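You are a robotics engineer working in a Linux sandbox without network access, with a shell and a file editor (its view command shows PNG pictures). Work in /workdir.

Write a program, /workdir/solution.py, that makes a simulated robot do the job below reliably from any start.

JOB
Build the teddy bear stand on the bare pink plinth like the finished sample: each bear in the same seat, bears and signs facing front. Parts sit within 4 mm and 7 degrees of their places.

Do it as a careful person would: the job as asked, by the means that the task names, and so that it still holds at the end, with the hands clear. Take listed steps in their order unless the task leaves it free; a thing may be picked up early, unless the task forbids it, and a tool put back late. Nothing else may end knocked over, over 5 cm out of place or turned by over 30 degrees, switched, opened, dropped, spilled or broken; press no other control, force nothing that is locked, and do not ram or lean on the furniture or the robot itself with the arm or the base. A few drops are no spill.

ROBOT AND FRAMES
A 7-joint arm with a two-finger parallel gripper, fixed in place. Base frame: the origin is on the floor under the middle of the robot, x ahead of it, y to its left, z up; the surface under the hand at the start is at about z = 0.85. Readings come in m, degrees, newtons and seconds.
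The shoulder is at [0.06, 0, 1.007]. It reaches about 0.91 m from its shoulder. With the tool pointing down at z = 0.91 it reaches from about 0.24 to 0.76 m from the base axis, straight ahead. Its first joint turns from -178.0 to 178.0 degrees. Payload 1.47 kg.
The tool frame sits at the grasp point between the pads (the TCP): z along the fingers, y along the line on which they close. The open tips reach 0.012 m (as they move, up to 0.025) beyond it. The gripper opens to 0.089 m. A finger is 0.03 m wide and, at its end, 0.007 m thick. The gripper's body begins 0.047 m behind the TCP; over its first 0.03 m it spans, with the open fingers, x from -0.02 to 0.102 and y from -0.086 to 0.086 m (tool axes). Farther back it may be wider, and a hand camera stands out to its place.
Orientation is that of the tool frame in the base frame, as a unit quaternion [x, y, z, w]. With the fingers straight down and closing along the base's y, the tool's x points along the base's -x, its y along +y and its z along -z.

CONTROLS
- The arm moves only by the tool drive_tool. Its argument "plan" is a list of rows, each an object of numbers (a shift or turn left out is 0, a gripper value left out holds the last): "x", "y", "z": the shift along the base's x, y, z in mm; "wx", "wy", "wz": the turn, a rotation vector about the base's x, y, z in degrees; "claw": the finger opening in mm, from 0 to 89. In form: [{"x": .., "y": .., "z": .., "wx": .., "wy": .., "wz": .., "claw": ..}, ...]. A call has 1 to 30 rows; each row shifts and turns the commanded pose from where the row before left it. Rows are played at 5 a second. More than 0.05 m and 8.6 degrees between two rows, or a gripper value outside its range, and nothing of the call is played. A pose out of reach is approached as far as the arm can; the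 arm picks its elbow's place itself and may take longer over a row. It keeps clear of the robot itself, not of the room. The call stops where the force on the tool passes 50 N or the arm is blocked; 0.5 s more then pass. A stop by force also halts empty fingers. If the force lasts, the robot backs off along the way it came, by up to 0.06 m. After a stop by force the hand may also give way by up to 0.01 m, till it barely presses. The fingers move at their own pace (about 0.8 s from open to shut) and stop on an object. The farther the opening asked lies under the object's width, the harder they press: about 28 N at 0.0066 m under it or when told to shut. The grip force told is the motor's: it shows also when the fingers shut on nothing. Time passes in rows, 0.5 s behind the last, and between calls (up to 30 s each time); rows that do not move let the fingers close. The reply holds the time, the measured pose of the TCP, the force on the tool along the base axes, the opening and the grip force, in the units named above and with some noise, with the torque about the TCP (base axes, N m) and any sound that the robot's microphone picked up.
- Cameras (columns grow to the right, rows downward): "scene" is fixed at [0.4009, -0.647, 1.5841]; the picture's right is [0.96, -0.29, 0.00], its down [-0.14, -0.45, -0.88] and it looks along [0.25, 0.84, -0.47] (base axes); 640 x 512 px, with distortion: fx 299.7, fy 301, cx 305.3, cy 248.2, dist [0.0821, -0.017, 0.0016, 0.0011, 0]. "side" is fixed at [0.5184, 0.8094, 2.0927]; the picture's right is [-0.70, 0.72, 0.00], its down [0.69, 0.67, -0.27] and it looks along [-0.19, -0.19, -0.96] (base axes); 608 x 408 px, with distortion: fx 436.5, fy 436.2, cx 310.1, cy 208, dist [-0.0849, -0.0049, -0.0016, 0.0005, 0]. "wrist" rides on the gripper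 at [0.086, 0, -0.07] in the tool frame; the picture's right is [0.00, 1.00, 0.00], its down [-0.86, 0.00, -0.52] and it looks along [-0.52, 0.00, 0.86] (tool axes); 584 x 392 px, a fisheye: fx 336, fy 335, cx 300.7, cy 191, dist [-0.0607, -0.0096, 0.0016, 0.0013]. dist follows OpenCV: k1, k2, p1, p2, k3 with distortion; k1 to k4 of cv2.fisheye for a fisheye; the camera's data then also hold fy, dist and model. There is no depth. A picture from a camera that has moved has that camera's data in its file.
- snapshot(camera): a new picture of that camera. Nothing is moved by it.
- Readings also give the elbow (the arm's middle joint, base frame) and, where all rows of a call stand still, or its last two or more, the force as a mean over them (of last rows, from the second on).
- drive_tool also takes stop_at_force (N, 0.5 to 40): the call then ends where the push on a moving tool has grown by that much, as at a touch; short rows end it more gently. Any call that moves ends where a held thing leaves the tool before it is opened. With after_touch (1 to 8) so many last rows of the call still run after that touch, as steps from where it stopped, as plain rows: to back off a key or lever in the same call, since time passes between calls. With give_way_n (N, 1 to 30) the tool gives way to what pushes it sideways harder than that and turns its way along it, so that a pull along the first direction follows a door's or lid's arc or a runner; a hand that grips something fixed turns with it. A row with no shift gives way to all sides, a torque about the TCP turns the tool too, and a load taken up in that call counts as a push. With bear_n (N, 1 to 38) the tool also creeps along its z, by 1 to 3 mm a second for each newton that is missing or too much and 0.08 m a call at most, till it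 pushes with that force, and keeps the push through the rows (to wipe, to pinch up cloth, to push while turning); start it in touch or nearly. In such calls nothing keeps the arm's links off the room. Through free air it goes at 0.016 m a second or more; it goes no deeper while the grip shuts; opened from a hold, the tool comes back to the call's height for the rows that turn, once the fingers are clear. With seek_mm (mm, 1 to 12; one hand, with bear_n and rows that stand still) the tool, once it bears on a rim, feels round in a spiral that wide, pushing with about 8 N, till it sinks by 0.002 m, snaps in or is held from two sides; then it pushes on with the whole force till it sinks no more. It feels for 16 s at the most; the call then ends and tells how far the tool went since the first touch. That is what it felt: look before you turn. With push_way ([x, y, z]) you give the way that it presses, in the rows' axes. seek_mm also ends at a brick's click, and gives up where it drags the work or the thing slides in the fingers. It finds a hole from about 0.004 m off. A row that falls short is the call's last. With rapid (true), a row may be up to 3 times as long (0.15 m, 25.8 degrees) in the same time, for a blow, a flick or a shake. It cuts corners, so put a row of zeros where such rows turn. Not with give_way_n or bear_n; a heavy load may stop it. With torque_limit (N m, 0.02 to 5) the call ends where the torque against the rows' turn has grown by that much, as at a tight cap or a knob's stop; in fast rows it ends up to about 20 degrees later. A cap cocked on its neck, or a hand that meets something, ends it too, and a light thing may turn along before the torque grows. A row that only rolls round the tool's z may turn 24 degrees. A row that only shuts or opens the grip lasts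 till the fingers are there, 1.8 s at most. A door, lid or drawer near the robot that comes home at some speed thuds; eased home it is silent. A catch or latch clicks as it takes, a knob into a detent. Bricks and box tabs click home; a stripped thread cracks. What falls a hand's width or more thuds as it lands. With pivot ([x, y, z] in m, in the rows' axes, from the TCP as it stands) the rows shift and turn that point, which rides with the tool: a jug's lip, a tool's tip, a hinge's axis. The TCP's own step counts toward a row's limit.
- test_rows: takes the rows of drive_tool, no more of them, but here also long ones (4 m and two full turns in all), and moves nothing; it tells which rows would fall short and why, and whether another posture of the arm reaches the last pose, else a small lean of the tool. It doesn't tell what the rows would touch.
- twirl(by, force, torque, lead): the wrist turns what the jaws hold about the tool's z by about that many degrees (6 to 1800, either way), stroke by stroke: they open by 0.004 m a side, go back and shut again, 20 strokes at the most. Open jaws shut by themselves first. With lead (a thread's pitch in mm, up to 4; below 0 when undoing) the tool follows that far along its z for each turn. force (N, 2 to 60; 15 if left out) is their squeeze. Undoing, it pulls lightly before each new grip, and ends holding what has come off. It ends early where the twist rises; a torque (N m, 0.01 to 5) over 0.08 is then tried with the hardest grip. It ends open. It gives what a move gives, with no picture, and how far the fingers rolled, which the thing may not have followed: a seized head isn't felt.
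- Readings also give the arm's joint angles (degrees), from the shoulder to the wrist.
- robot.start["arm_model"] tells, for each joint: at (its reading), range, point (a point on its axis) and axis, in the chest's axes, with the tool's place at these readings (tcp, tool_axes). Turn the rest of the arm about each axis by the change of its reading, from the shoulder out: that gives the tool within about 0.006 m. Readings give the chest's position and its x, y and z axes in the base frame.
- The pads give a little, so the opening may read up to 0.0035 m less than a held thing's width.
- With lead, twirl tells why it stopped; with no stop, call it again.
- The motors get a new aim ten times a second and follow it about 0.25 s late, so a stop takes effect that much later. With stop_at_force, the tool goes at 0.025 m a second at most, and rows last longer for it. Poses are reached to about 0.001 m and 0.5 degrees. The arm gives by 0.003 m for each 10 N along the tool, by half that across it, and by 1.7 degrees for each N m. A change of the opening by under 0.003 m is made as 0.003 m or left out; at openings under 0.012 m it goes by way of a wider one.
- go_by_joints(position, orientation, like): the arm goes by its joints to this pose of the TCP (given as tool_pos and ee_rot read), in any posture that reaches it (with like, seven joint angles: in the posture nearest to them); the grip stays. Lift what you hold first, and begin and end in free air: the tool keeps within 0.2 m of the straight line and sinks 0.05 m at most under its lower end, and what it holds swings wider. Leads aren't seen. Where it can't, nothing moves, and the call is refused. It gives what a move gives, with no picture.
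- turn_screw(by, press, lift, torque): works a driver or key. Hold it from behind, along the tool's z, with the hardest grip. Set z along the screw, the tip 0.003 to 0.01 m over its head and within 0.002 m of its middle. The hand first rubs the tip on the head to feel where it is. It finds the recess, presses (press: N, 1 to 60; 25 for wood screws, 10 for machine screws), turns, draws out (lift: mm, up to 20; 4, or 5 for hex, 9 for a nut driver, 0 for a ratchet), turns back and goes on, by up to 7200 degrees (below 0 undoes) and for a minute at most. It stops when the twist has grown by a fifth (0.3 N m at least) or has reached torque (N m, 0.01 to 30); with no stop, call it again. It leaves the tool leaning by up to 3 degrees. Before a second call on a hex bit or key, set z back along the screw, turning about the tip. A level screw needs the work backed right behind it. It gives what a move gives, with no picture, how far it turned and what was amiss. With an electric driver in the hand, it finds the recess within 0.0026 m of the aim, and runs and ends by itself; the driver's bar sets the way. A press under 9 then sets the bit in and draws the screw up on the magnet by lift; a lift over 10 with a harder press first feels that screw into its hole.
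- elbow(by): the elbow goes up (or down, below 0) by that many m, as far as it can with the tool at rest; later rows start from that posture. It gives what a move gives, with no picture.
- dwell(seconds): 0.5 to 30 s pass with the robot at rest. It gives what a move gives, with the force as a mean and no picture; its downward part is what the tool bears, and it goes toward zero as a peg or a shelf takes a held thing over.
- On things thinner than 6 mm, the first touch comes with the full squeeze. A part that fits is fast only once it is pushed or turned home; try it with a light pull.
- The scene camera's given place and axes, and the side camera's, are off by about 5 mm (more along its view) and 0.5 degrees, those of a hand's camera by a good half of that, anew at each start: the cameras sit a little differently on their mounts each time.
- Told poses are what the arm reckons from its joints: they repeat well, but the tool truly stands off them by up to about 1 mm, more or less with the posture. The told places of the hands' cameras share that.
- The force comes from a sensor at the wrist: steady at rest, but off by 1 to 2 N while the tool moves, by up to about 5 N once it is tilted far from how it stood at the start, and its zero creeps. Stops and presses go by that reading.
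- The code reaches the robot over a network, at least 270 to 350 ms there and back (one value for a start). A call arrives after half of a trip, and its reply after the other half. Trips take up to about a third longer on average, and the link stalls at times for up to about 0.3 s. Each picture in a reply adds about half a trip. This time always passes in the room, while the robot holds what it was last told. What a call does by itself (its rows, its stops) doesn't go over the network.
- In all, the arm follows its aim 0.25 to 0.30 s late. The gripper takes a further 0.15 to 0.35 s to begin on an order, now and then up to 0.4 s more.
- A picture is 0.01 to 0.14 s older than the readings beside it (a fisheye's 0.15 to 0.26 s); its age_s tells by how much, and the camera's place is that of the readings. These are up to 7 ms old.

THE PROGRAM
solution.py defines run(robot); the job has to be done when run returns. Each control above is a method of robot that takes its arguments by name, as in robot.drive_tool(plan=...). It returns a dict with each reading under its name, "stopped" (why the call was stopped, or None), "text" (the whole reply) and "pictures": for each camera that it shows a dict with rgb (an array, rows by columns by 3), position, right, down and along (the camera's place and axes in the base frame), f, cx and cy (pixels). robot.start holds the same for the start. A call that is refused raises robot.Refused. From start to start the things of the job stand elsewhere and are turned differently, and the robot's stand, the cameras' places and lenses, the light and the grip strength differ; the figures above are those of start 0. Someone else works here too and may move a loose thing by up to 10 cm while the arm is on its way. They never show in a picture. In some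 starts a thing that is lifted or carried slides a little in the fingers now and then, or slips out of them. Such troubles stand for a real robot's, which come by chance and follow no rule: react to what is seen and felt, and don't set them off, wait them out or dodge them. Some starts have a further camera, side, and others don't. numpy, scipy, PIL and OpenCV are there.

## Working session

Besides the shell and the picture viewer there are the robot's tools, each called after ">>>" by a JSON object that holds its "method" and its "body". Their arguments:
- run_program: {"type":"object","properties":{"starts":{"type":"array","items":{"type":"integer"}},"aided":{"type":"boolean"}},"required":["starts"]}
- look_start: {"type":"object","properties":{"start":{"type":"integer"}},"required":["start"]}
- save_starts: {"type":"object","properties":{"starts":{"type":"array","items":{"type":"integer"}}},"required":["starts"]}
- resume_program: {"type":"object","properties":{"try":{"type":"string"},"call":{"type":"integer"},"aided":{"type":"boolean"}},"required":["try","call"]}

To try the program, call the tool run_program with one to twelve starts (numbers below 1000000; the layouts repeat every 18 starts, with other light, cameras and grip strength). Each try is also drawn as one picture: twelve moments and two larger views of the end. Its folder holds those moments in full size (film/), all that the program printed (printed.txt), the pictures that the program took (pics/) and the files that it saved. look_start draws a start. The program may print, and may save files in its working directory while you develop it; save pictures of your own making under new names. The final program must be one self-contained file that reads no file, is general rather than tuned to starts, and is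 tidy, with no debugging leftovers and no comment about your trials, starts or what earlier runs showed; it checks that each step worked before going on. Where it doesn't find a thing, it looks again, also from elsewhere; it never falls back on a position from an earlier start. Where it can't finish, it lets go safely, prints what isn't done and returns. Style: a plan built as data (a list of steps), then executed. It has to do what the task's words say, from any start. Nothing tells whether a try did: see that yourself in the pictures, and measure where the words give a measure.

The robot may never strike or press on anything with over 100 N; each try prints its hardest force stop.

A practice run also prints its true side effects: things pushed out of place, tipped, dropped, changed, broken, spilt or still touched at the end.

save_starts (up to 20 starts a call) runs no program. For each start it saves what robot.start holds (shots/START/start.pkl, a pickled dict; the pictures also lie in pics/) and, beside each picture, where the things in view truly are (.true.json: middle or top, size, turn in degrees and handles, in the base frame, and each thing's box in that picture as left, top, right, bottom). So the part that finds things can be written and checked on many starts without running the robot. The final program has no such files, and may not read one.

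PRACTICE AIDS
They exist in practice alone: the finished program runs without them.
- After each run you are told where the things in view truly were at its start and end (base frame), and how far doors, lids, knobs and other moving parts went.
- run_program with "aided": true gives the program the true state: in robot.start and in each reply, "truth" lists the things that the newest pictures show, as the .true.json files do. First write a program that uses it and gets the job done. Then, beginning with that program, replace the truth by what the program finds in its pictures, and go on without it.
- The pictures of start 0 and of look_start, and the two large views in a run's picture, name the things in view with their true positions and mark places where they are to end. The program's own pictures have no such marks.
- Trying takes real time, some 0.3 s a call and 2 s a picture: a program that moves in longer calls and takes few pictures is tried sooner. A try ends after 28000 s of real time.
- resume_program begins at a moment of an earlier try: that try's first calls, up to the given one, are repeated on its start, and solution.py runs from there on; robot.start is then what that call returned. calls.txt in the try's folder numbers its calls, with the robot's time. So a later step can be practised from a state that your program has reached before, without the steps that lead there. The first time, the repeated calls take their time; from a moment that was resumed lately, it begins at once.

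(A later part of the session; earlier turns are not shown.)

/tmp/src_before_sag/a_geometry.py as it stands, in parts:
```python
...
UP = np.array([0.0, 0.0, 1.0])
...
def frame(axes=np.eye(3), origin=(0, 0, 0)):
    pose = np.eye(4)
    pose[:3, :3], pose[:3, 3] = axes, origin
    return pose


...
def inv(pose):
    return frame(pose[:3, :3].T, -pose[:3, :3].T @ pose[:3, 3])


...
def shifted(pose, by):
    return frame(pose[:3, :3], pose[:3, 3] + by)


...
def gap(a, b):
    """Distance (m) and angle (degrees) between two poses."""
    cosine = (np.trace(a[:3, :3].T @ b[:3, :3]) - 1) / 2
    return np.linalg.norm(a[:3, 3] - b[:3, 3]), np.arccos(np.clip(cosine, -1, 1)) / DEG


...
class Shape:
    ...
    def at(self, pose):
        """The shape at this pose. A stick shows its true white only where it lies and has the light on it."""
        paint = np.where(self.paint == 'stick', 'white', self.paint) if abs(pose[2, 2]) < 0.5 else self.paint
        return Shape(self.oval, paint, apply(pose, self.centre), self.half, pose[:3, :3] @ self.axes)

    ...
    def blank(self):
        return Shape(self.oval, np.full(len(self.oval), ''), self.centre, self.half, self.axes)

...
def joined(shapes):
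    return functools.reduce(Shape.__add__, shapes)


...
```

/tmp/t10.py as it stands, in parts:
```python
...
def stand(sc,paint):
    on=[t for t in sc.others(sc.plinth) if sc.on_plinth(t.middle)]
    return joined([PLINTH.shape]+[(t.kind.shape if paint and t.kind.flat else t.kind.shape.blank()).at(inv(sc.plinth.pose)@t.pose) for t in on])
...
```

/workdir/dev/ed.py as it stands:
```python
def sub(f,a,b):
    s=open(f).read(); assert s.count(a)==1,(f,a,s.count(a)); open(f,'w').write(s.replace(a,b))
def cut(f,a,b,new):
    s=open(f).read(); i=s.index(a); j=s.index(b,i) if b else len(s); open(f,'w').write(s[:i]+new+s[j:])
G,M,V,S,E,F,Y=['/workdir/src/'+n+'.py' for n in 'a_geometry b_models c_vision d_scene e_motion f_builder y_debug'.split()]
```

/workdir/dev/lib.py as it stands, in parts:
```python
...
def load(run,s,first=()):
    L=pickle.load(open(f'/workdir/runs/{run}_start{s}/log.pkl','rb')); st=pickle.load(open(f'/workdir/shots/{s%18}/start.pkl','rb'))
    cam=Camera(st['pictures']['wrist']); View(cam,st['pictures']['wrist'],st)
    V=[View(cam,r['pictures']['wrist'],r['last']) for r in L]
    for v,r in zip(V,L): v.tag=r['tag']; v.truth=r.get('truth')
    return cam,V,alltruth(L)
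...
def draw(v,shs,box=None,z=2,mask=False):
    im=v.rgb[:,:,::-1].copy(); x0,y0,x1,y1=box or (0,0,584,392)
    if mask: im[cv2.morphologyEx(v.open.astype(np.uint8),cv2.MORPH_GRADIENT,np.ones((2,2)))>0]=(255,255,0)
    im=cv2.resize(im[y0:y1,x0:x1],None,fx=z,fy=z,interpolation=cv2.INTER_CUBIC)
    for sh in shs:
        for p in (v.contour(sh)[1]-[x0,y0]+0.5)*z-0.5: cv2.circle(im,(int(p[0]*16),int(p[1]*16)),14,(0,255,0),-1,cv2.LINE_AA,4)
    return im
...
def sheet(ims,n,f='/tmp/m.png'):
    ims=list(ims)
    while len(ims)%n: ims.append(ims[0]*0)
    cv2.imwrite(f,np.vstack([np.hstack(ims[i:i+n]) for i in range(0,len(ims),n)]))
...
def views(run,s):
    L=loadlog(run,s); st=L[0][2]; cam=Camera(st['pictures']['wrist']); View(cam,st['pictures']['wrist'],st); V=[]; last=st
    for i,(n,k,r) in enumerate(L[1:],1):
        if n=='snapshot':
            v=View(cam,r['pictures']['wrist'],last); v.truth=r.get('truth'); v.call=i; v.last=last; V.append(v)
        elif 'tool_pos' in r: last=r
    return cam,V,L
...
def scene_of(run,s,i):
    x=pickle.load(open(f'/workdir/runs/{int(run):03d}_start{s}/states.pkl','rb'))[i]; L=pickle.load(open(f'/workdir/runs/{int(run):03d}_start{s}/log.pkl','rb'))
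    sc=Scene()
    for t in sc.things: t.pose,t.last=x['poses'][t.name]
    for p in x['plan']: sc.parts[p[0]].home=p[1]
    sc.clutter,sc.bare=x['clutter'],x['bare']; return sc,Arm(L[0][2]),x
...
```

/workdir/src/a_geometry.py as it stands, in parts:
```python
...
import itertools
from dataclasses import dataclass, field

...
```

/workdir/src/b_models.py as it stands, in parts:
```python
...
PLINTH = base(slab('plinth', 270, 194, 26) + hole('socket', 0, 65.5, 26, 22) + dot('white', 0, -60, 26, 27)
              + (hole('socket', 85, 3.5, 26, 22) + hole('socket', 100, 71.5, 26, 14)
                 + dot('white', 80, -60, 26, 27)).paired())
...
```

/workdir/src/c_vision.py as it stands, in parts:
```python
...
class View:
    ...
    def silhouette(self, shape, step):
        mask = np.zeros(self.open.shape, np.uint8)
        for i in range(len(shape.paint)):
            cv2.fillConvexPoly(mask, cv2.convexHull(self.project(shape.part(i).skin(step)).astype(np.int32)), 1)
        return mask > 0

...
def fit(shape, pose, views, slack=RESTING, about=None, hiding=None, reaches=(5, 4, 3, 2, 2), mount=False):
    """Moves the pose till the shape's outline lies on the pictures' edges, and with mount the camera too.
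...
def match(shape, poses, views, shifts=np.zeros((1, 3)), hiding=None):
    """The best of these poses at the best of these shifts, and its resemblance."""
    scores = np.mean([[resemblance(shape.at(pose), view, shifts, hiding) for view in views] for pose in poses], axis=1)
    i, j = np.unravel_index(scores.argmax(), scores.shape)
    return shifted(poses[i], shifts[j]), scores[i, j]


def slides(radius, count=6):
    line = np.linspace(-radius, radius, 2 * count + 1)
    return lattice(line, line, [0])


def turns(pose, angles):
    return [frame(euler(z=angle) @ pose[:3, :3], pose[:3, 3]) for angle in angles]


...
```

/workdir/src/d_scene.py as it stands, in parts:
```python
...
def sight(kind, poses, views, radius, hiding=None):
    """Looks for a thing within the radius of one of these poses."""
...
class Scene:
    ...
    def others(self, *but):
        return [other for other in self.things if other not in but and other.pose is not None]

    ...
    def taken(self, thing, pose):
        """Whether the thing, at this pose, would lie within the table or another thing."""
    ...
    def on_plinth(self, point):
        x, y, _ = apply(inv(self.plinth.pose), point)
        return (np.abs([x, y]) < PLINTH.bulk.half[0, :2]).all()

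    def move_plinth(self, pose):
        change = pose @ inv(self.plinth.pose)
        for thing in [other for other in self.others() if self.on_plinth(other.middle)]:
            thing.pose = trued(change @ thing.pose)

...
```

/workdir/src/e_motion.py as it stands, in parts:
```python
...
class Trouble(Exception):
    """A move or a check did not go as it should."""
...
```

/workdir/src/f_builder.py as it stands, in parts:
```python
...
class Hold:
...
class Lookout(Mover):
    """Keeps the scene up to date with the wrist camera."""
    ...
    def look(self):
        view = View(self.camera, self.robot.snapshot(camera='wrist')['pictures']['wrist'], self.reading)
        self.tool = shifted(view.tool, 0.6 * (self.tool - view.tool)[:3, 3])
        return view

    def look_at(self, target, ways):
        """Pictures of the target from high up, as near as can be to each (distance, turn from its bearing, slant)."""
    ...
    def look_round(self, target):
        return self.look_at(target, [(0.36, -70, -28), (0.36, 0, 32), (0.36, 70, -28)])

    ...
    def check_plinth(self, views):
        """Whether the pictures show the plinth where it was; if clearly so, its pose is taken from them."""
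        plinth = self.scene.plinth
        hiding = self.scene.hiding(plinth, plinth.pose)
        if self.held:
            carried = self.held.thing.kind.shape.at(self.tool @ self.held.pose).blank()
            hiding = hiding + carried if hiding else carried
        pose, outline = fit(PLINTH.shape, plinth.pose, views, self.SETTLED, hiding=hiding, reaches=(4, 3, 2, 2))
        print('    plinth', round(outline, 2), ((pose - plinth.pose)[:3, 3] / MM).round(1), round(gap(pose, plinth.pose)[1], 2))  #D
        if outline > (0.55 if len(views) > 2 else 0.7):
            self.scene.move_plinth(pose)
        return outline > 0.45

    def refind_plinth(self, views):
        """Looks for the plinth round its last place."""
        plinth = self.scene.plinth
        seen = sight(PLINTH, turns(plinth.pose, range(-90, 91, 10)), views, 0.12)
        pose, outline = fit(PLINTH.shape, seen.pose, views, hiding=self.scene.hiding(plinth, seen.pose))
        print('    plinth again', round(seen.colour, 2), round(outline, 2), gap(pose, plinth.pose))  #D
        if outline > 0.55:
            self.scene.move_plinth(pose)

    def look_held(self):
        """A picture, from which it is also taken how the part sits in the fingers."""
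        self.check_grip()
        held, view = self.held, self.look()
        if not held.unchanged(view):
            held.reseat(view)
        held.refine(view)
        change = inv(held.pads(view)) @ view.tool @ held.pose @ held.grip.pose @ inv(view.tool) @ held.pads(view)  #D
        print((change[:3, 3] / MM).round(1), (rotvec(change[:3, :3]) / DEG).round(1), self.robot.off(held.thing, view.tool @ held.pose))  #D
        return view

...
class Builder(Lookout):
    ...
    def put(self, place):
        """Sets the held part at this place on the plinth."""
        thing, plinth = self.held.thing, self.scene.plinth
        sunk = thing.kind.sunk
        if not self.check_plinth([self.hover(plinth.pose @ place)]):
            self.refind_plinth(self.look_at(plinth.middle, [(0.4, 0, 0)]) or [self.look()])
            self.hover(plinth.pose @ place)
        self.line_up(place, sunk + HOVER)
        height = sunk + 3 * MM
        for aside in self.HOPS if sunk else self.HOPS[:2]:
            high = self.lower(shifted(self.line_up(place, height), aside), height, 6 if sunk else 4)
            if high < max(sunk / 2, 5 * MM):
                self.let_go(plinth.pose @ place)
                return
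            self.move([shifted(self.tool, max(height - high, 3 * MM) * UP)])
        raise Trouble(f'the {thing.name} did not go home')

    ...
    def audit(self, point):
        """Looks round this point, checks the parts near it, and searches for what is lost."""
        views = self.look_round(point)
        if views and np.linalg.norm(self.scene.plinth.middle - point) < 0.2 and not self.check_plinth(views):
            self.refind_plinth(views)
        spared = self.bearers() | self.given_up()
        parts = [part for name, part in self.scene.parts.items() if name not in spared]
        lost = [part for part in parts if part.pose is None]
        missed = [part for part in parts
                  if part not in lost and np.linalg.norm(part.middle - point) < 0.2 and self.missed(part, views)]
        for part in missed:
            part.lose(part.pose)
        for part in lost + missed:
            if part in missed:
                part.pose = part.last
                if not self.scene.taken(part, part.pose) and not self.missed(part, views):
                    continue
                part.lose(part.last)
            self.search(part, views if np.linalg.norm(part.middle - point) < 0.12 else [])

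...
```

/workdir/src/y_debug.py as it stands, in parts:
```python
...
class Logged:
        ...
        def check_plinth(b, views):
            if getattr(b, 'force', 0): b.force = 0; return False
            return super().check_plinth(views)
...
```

```bash
cd /workdir && export OMP_NUM_THREADS=1 OPENBLAS_NUM_THREADS=1 && python - <<'EOF'
exec(open('/workdir/dev/ed.py').read())
sub(G,'from dataclasses import dataclass, field','from dataclasses import dataclass, field, replace')
sub(S,'''    def move_plinth(self, pose):
''','''    def stand(self):
        """The plinth with what stands on it, as one kind of thing that is known by its own top and its steps'."""
        shapes = [(part.kind.shape if part.kind.flat else part.kind.shape.blank()).at(inv(self.plinth.pose) @ part.pose)
                  for part in self.others(self.plinth) if self.on_plinth(part.middle)]
        return replace(PLINTH, shape=joined([PLINTH.shape] + shapes))

    def move_plinth(self, pose):
''')
cut(F,'''        plinth = self.scene.plinth
        hiding = self.scene.hiding(plinth, plinth.pose)
''',"        print('    plinth', round(outline, 2)",'''        plinth, held = self.scene.plinth, self.held
        carried = held and held.thing.kind.shape.at(self.tool @ held.pose).blank()
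        pose, outline = fit(self.scene.stand().shape, plinth.pose, views, self.SETTLED, None, carried, (4, 3, 2, 2))
''')
sub(F,'''        plinth = self.scene.plinth
        seen = sight(PLINTH, turns(plinth.pose, range(-90, 91, 10)), views, 0.12)
        pose, outline = fit(PLINTH.shape, seen.pose, views, hiding=self.scene.hiding(plinth, seen.pose))
''','''        plinth, stand = self.scene.plinth, self.scene.stand()
        seen = sight(stand, turns(plinth.pose, range(-90, 91, 10)), views, 0.12)
        pose, outline = fit(stand.shape, seen.pose, views)
''')
EOF
cat > /tmp/t11.py <<'EOF'
exec(open('/workdir/dev/lib.py').read())
import re,io
run,s=41,int(sys.argv[1]); rng=np.random.default_rng(0)
cam,V,L=views(run,s); d=f'/workdir/runs/{run:03d}_start{s}'; S=pickle.load(open(d+'/states.pkl','rb')); n=0
for l in open(d+'/debug.txt'):
    m=re.match(r'\s*\[pic (\d+)',l)
    if m: n=int(m[1])
    m=re.match(r'([a-z]+ [a-z]+) [\d.]+$',l)
    if m: name=m[1]
    if 'plinth again' in l:
        out=[]
        for k in range(3):
            v=V[n]; i=max(j for j,x in enumerate(S) if x['call']<=v.call); sc,arm,x=scene_of(run,s,i); cam.mount=x['mount']; sc.parts[name].pose=None
            true=sc.plinth.pose; a=rng.uniform(0,6.28); r=rng.uniform(.02,.1)
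            sc.move_plinth(shifted(turns(true,[rng.uniform(-30,30)])[0],np.array([np.cos(a),np.sin(a),0])*r))
            b=Lookout.__new__(Lookout); b.scene=sc; b.held=None; t=time.time(); o=io.StringIO()
            with contextlib.redirect_stdout(o): ok=b.check_plinth([V[n-1]]); b.refind_plinth([v])
            w=o.getvalue().split('\n'); out.append('%s %s/%s %.1f %.1fs'%(w[0].split()[1],*w[1].split()[2:4],gap(sc.plinth.pose,true)[0]*1000,time.time()-t))
        print(name,' | '.join(out),flush=True)
EOF
(python /tmp/t11.py 115 > /tmp/a.txt 2>&1 & python /tmp/t11.py 2 > /tmp/b.txt 2>&1; wait); cat /tmp/a.txt /tmp/b.txt
```

```text
left post 0.02 0.61/0.82 0.2 0.3s | 0.07 0.61/0.82 0.2 0.1s | 0.06 0.61/0.82 0.2 0.1s
left post 0.07 0.63/0.84 0.4 0.3s | 0.08 0.59/0.83 0.4 0.1s | 0.03 0.59/0.84 0.4 0.2s
right post 0.03 0.53/0.79 0.4 0.3s | 0.01 0.53/0.79 0.4 0.1s | 0.04 0.53/0.79 0.4 0.1s
long step 0.03 0.15/0.05 74.8 0.3s | 0.03 0.14/0.04 51.1 0.1s | 0.03 0.14/0.02 62.0 0.1s
yellow bear 0.03 0.32/0.64 0.9 0.4s | 0.04 0.32/0.64 0.9 0.2s | 0.05 0.32/0.64 0.9 0.2s
red bear 0.06 0.32/0.58 0.3 0.4s | 0.05 0.21/0.3 86.6 0.2s | 0.07 0.32/0.58 0.3 0.2s
purple bear 0.06 0.34/0.6 0.5 0.4s | 0.05 0.34/0.6 0.5 0.2s | 0.05 0.34/0.6 0.5 0.2s
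purple bear 0.07 0.28/0.36 43.9 0.4s | 0.06 0.28/0.36 95.4 0.2s | 0.11 0.28/0.36 70.3 0.2s
pink bear 0.03 0.37/0.6 1.3 0.4s | 0.06 0.37/0.6 1.3 0.2s | 0.06 0.37/0.6 1.3 0.2s
white bear 0.06 0.37/0.56 0.3 0.4s | 0.08 0.2/0.34 78.8 0.2s | 0.06 0.2/0.34 29.2 0.2s
tall post 0.04 0.25/0.35 97.4 0.4s | 0.05 0.43/0.67 1.1 0.2s | 0.04 0.43/0.67 1.1 0.2s
square step 0.07 0.41/0.57 0.5 0.4s | 0.06 0.24/0.1 93.9 0.3s | 0.1 0.41/0.57 0.5 0.3s
sale sign 0.05 0.49/0.78 0.6 0.4s | 0.08 0.49/0.78 0.6 0.3s | 0.05 0.49/0.78 0.6 0.3s
heart sign 0.07 0.51/0.78 1.4 0.4s | 0.11 0.51/0.78 1.4 0.3s | 0.14 0.51/0.78 1.4 0.3s
brown bear 0.06 0.34/0.59 0.5 0.4s | 0.05 0.06/0.09 66.9 0.3s | 0.05 0.34/0.59 0.5 0.3s
left post 0.03 0.63/0.87 0.2 0.3s | 0.02 0.63/0.87 0.2 0.1s | 0.04 0.63/0.87 0.2 0.1s
sale sign 0.02 0.61/0.87 0.9 0.2s | 0.03 0.61/0.87 0.9 0.1s | 0.02 0.59/0.87 0.9 0.1s
heart sign 0.05 0.6/0.87 0.7 0.2s | 0.03 0.6/0.87 0.7 0.1s | 0.05 0.6/0.87 0.7 0.1s
tall post 0.03 0.54/0.72 0.4 0.3s | 0.03 0.54/0.72 0.4 0.1s | 0.05 0.54/0.72 0.4 0.1s
right post 0.03 0.67/0.74 0.2 0.3s | 0.04 0.67/0.74 0.2 0.1s | 0.03 0.67/0.74 0.2 0.1s
long step 0.03 0.19/0.18 38.2 0.3s | 0.01 0.16/0.05 86.6 0.1s | 0.04 0.19/0.19 90.1 0.1s
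yellow bear 0.05 0.44/0.65 0.6 0.3s | 0.04 0.44/0.65 0.6 0.2s | 0.05 0.44/0.65 0.6 0.2s
red bear 0.07 0.27/0.15 43.9 0.4s | 0.06 0.48/0.69 0.4 0.2s | 0.06 0.48/0.69 0.4 0.2s
purple bear 0.03 0.42/0.64 0.4 0.4s | 0.06 0.42/0.64 0.4 0.2s | 0.06 0.42/0.64 0.4 0.2s
pink bear 0.07 0.59/0.78 0.5 0.4s | 0.06 0.59/0.78 0.5 0.2s | 0.07 0.59/0.78 0.5 0.3s
white bear 0.05 0.43/0.62 0.7 0.4s | 0.06 0.43/0.62 0.7 0.3s | 0.09 0.43/0.62 0.7 0.3s
square step 0.04 0.47/0.55 1.3 0.4s | 0.04 0.47/0.56 1.3 0.3s | 0.06 0.47/0.56 1.3 0.3s
brown bear 0.06 0.45/0.64 0.2 0.4s | 0.05 0.45/0.64 0.2 0.3s | 0.07 0.45/0.64 0.2 0.3s
```

```bash
cd /workdir && grep -H "plinth again" runs/0[0-3]*/debug.txt runs/040*/debug.txt 2>/dev/null | sed 's/np.float64//g' | cut -c1-140 | head -30
```

```text
runs/025_start8/debug.txt:    plinth again 0.22 0.58 ((0.12939597181299997), (1.8965341720831443))
runs/028_start10/debug.txt:    plinth again 0.17 0.05 ((0.18764411968675396), (27.1398557133721))
runs/030_start33/debug.txt:    plinth again 0.4 0.68 ((0.11504749435986844), (5.165281212435979))
```

```bash
cd /workdir && for f in runs/025_start8 runs/030_start33 runs/028_start10; do echo == $f; grep -n -B14 -A6 "plinth again" $f/debug.txt | grep -v "\[pic" | cut -c1-130; done
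```

```text
== runs/025_start8
501-    route 0.0 1.13 0.01
503-    check tall post 0.28 0.62 moved 0.4 mm 1.6 deg TRUE off [ 0.7 -0.8  0.6] yaw -0.4 tilt 0
504-    route 0.0 1.13 0.01
506-    check tall post 0.55 0.85 moved 0.3 mm 0.4 deg TRUE off [ 0.6 -1.1  0.6] yaw -0.1 tilt 0
508-    check tall post 0.78 0.96 moved 0.2 mm 0.2 deg TRUE off [ 0.4 -1.2  0.6] yaw -0.2 tilt 0
509-    grip 0.0201 0.02 27.7 [0.2, -0.8, 0.5]
510-    route 0.09 1.018 0.01
512-    plinth 0.09 [ 0.1  0.5 -0. ] 0.08
513-    route 0.015 1.13 0.01
515:    plinth again 0.22 0.58 (np.float64(0.12939597181299997), np.float64(1.8965341720831443))
516-    route 0.015 1.162 0.01
518-    held 0.56 0.94 | 0.58 0.91 [0.2 0.4 0.2] [ 0.1 -0.2  0. ] TRUE off [-0.3 -1.   0.2] yaw 0.1 tilt 0
519-    plinth 0.66 [-1.2 -0.1  0.1] 0.01
520-tall post: the arm fell short
521-  [call 481 stopped: stopped in row 8: the force on the tool chang]
== runs/030_start33
343-    check right post 0.51 0.99 moved 0.4 mm 0.7 deg TRUE off [ 0.5 -1.7  0.2] yaw 0.6 tilt 0
344-    route 0.0 1.13 0.01 True True
346-    check right post 0.66 0.76 moved 0.7 mm 0.8 deg TRUE off [-0.2 -1.7  0.2] yaw -0.2 tilt 0
348-    check right post 0.54 0.78 moved 0.2 mm 0.3 deg TRUE off [-0.1 -2.   0.3] yaw 0.1 tilt 0
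349-    grip 0.02 0.02 28.1 [0.2, 0.3, -0.5]
350-    route 0.0 1.07 0.01 True True
352-    held 0.30 0.80 | 0.31 0.89 [-0.2  0.  -0.1] [0.2 0.3 0. ] TRUE off [-0.8  0.6  0.2] yaw -0.4 tilt 1
353-    plinth 0.02 [-0.2  0.1 -0. ] 0.04
354-    route 0.045 1.13 0.01 True True
356:    plinth again 0.4 0.68 (np.float64(0.11504749435986844), np.float64(5.165281212435979))
357-    route 0.0 1.163 -0.0038 True True
359-    held 0.47 1.00 | 0.48 1.00 [0.2 0.3 0.1] [0.3 0.  0.1] TRUE off [-0.3  0.6  1.2] yaw -0.4 tilt 0
361-    held 0.47 1.00 | 0.49 0.98 [0.2 0.3 0.1] [ 0.3 -0.   0.2] TRUE off [-0.4  0.6  1.3] yaw -0.4 tilt 0
362-    plinth 0.9 [-1.6  0.5  0.1] 0.06
== runs/028_start10
489-long step 918.2
491-    route 0.0 1.13 0.01
493-    check long step 0.34 0.52 moved 0.5 mm 0.1 deg TRUE off [ 53.3 -55.9  -0.3] yaw -0.5 tilt 0
495-    check long step 0.36 0.51 moved 0.6 mm 0.0 deg TRUE off [ 53.5 -56.    0.2] yaw -0.5 tilt 0
496-    grip 0.0581 0.058 27.5 [0.1, -0.4, 0.2]
497-    route 0.0 0.995 0.0002
499-    held 0.18 0.48 | 0.17 0.50 [-0.6  0.  -0.2] [ 0.  -0.   0.1] TRUE off [ 54.9 -54.9  -0.1] yaw -0.2 tilt 0
500-    plinth 0 [0. 0. 0.] 0.0
501-    route 0.0 1.13 0.01
503:    plinth again 0.17 0.05 (np.float64(0.18764411968675396), np.float64(27.1398557133721))
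504-    route 0.0 1.163 0.01
506-    held 0.16 0.47 | 0.15 0.55 [-0.6  0.1 -0.4] [-0.  -0.3  0.1] TRUE off [ 54.6 -54.1   0.9] yaw 0.2 tilt 0
508-    held 0.15 0.48 | 0.14 0.54 [-0.7  0.2 -0.6] [ 0.  -0.6  0.1] TRUE off [ 54.6 -54.    1.1] yaw 0.1 tilt 0
509-    plinth 0 [0. 0. 0.] 0.0
```

```bash
cd /workdir && export OMP_NUM_THREADS=1 OPENBLAS_NUM_THREADS=1 && python - <<'EOF'
exec(open('/workdir/dev/ed.py').read())
cut(F,'''    def refind_plinth(self, views):
''','''    def look_held(self):''','''    def refind_plinth(self, views):
        """Whether these overviews show the plinth at its last place or round that; if so, its pose is taken."""
        plinth, stand, held = self.scene.plinth, self.scene.stand(), self.held
        for view in views if held else ():
            view.open &= ~view.silhouette(held.thing.kind.shape.at(view.tool @ held.pose), 0.01)
        if not views or self.check_plinth(views):
            return bool(views)
        pose, _ = match(stand.shape, turns(plinth.pose, range(-90, 91, 10)), views, slides(0.15, 15))
        pose, outline = fit(stand.shape, sight(stand, turns(pose, (0, -5, 5)), views, 0.015).pose, views)
        print('    plinth again', round(_, 2), round(outline, 2), gap(pose, plinth.pose))  #D
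        if outline > 0.5:
            self.scene.move_plinth(pose)
        return outline > 0.5

''')
sub(F,'''            self.refind_plinth(self.look_at(plinth.middle, [(0.4, 0, 0)]) or [self.look()])
''','''            if not (self.refind_plinth(self.look_at(plinth.middle, [(0.4, 0, 0)]))
                    or self.refind_plinth(self.look_round(plinth.middle))):
                raise Trouble('the plinth is not where it was')
''')
sub(F,'''        if views and np.linalg.norm(self.scene.plinth.middle - point) < 0.2 and not self.check_plinth(views):
''','''        if np.linalg.norm(self.scene.plinth.middle - point) < 0.2:
''')
EOF
cat > /tmp/t11.py <<'EOF'
exec(open('/workdir/dev/lib.py').read())
import re,io
run,s=41,int(sys.argv[1]); rng=np.random.default_rng(0)
cam,V,L=views(run,s); d=f'/workdir/runs/{run:03d}_start{s}'; S=pickle.load(open(d+'/states.pkl','rb')); n=0; ims=[]
for l in open(d+'/debug.txt'):
    m=re.match(r'\s*\[pic (\d+)',l)
    if m: n=int(m[1])
    m=re.match(r'([a-z]+ [a-z]+) [\d.]+$',l)
    if m: name=m[1]
    if 'plinth again' in l:
        out=[]
        for k in range(4):
            v=V[n]; i=max(j for j,x in enumerate(S) if x['call']<=v.call); sc,arm,x=scene_of(run,s,i); cam.mount=x['mount']; th=sc.parts[name]
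            took=[u for u in V if u.call>x['call']][3]; seat=inv(took.tool)@th.pose if th.pose is not None else inv(took.tool)@frame(origin=took.tool[:3,3]-.15*UP); th.pose=None
            true=sc.plinth.pose; a=rng.uniform(0,6.28); r=rng.uniform(.02,.13)*(k>0)
            sc.move_plinth(shifted(turns(true,[rng.uniform(-30,30)*(k>0)])[0],np.array([np.cos(a),np.sin(a),0])*r))
            b=Lookout.__new__(Lookout); b.scene=sc; b.held=Hold(th,None,None,seat,seat,None); b.tool=v.tool; t=time.time(); o=io.StringIO()
            with contextlib.redirect_stdout(o): ok=b.refind_plinth([v])
            w=o.getvalue().split('\n'); out.append('%s %s %d %.1f'%(w[0].split()[1],'/'.join(w[1].split()[2:4]),ok,gap(sc.plinth.pose,true)[0]*1000))
        print(name,' | '.join(out),round(time.time()-t,1),flush=True); ims.append(draw(v,[sc.stand().shape.at(sc.plinth.pose)],z=.6,mask=True))
sheet(ims,4,f'/tmp/m{s}.png')
EOF
(python /tmp/t11.py 115 > /tmp/a.txt 2>&1 & python /tmp/t11.py 2 > /tmp/b.txt 2>&1; wait); cat /tmp/a.txt /tmp/b.txt
```

```text
left post 0.9  1 0.3 | 0.02 0.4/0.9 1 0.3 | 0.03 0.59/0.9 1 0.3 | 0.03 0.45/0.89 1 0.3 0.3
left post 0.92  1 0.4 | 0.01 0.45/0.92 1 0.4 | 0.02 0.52/0.92 1 0.4 | 0.08 0.48/0.92 1 0.4 0.3
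right post 0.87  1 0.4 | 0.03 0.41/0.87 1 0.4 | 0.03 0.48/0.87 1 0.4 | 0.03 0.52/0.87 1 0.4 0.3
long step 0 0.1/0.09 0 0.0 | 0.06 0.1/0.1 0 82.9 | 0 0.1/0.11 0 57.2 | 0.05 0.1/0.09 0 45.0 0.2
yellow bear 0.9  1 0.9 | 0.02 0.18/0.87 1 0.9 | 0.04 0.31/0.87 1 0.9 | 0.05 0.35/0.87 1 0.9 0.3
red bear 0.89  1 0.3 | 0.04 0.36/0.87 1 0.3 | 0.03 0.24/0.87 1 0.3 | 0.04 0.3/0.87 1 0.3 0.3
purple bear 0.87  1 0.5 | 0.05 0.32/0.82 1 0.5 | 0.06 0.33/0.82 1 0.5 | 0.05 0.34/0.82 1 0.5 0.4
purple bear 0.87  1 0.2 | 0.07 0.33/0.86 1 0.1 | 0.04 0.19/0.37 0 126.5 | 0.05 0.22/0.86 1 0.1 0.4
pink bear 0.87  1 1.2 | 0.03 0.32/0.83 1 1.3 | 0.06 0.22/0.83 1 1.3 | 0.06 0.37/0.83 1 1.3 0.4
white bear 0.81  1 0.3 | 0.06 0.2/0.37 0 99.1 | 0.06 0.28/0.77 1 0.3 | 0.08 0.24/0.37 0 112.5 0.3
tall post 0.78  1 1.1 | 0.08 0.38/0.78 1 1.1 | 0.07 0.38/0.78 1 1.1 | 0.05 0.28/0.78 1 1.1 0.4
square step 0.83  1 0.4 | 0.07 0.24/0.84 1 0.5 | 0.07 0.22/0.83 1 0.5 | 0.09 0.28/0.83 1 0.5 0.4
sale sign 0.78  1 0.5 | 0.07 0.32/0.78 1 0.6 | 0.09 0.28/0.78 1 0.6 | 0.11 0.4/0.77 1 0.6 0.4
heart sign 0.79  1 1.4 | 0.06 0.32/0.78 1 1.4 | 0.07 0.33/0.78 1 1.4 | 0.06 0.41/0.78 1 1.4 0.4
brown bear 0.8  1 0.5 | 0.06 0.24/0.78 1 0.6 | 0.06 0.22/0.78 1 0.6 | 0.05 0.17/0.78 1 0.6 0.4
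left post 0.94  1 0.2 | 0.03 0.39/0.94 1 0.2 | 0.04 0.52/0.95 1 0.2 | 0.04 0.45/0.94 1 0.2 0.3
sale sign 0.91  1 0.9 | 0.03 0.46/0.91 1 0.9 | 0.05 0.51/0.91 1 0.9 | 0.02 0.51/0.91 1 0.9 0.3
heart sign 0.92  1 0.7 | 0.02 0.54/0.92 1 0.7 | 0.06 0.56/0.92 1 0.7 | 0.06 0.49/0.92 1 0.7 0.2
tall post 0.85  1 0.4 | 0.04 0.46/0.85 1 0.4 | 0.05 0.48/0.85 1 0.4 | 0.03 0.52/0.85 1 0.4 0.3
right post 0.77  1 0.2 | 0.04 0.46/0.77 1 0.2 | 0.05 0.53/0.77 1 0.2 | 0.03 0.54/0.77 1 0.2 0.3
long step 0.83  1 0.7 | 0.06 0.1/0.82 1 0.7 | 0.03 0.09/0.11 0 123.6 | 0.06 0.1/0.12 0 89.2 0.3
yellow bear 0.87  1 0.6 | 0.04 0.37/0.86 1 0.6 | 0.05 0.39/0.86 1 0.6 | 0.05 0.39/0.86 1 0.6 0.3
red bear 0.87  1 0.4 | 0.06 0.42/0.85 1 0.4 | 0.06 0.31/0.85 1 0.4 | 0.07 0.34/0.85 1 0.4 0.4
purple bear 0.86  1 0.5 | 0.04 0.37/0.84 1 0.4 | 0.03 0.36/0.84 1 0.4 | 0.08 0.42/0.84 1 0.4 0.3
pink bear 0.87  1 0.5 | 0.04 0.4/0.86 1 0.5 | 0.05 0.44/0.86 1 0.5 | 0.04 0.31/0.86 1 0.5 0.4
white bear 0.83  1 0.7 | 0.12 0.33/0.81 1 0.7 | 0.04 0.39/0.81 1 0.7 | 0.06 0.27/0.81 1 0.7 0.4
square step 0.79  1 1.2 | 0.06 0.31/0.8 1 1.3 | 0.06 0.3/0.8 1 1.3 | 0.09 0.32/0.8 1 1.3 0.4
brown bear 0.79  1 0.2 | 0.06 0.27/0.78 1 0.2 | 0.07 0.29/0.78 1 0.2 | 0.08 0.41/0.78 1 0.2 0.4
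```

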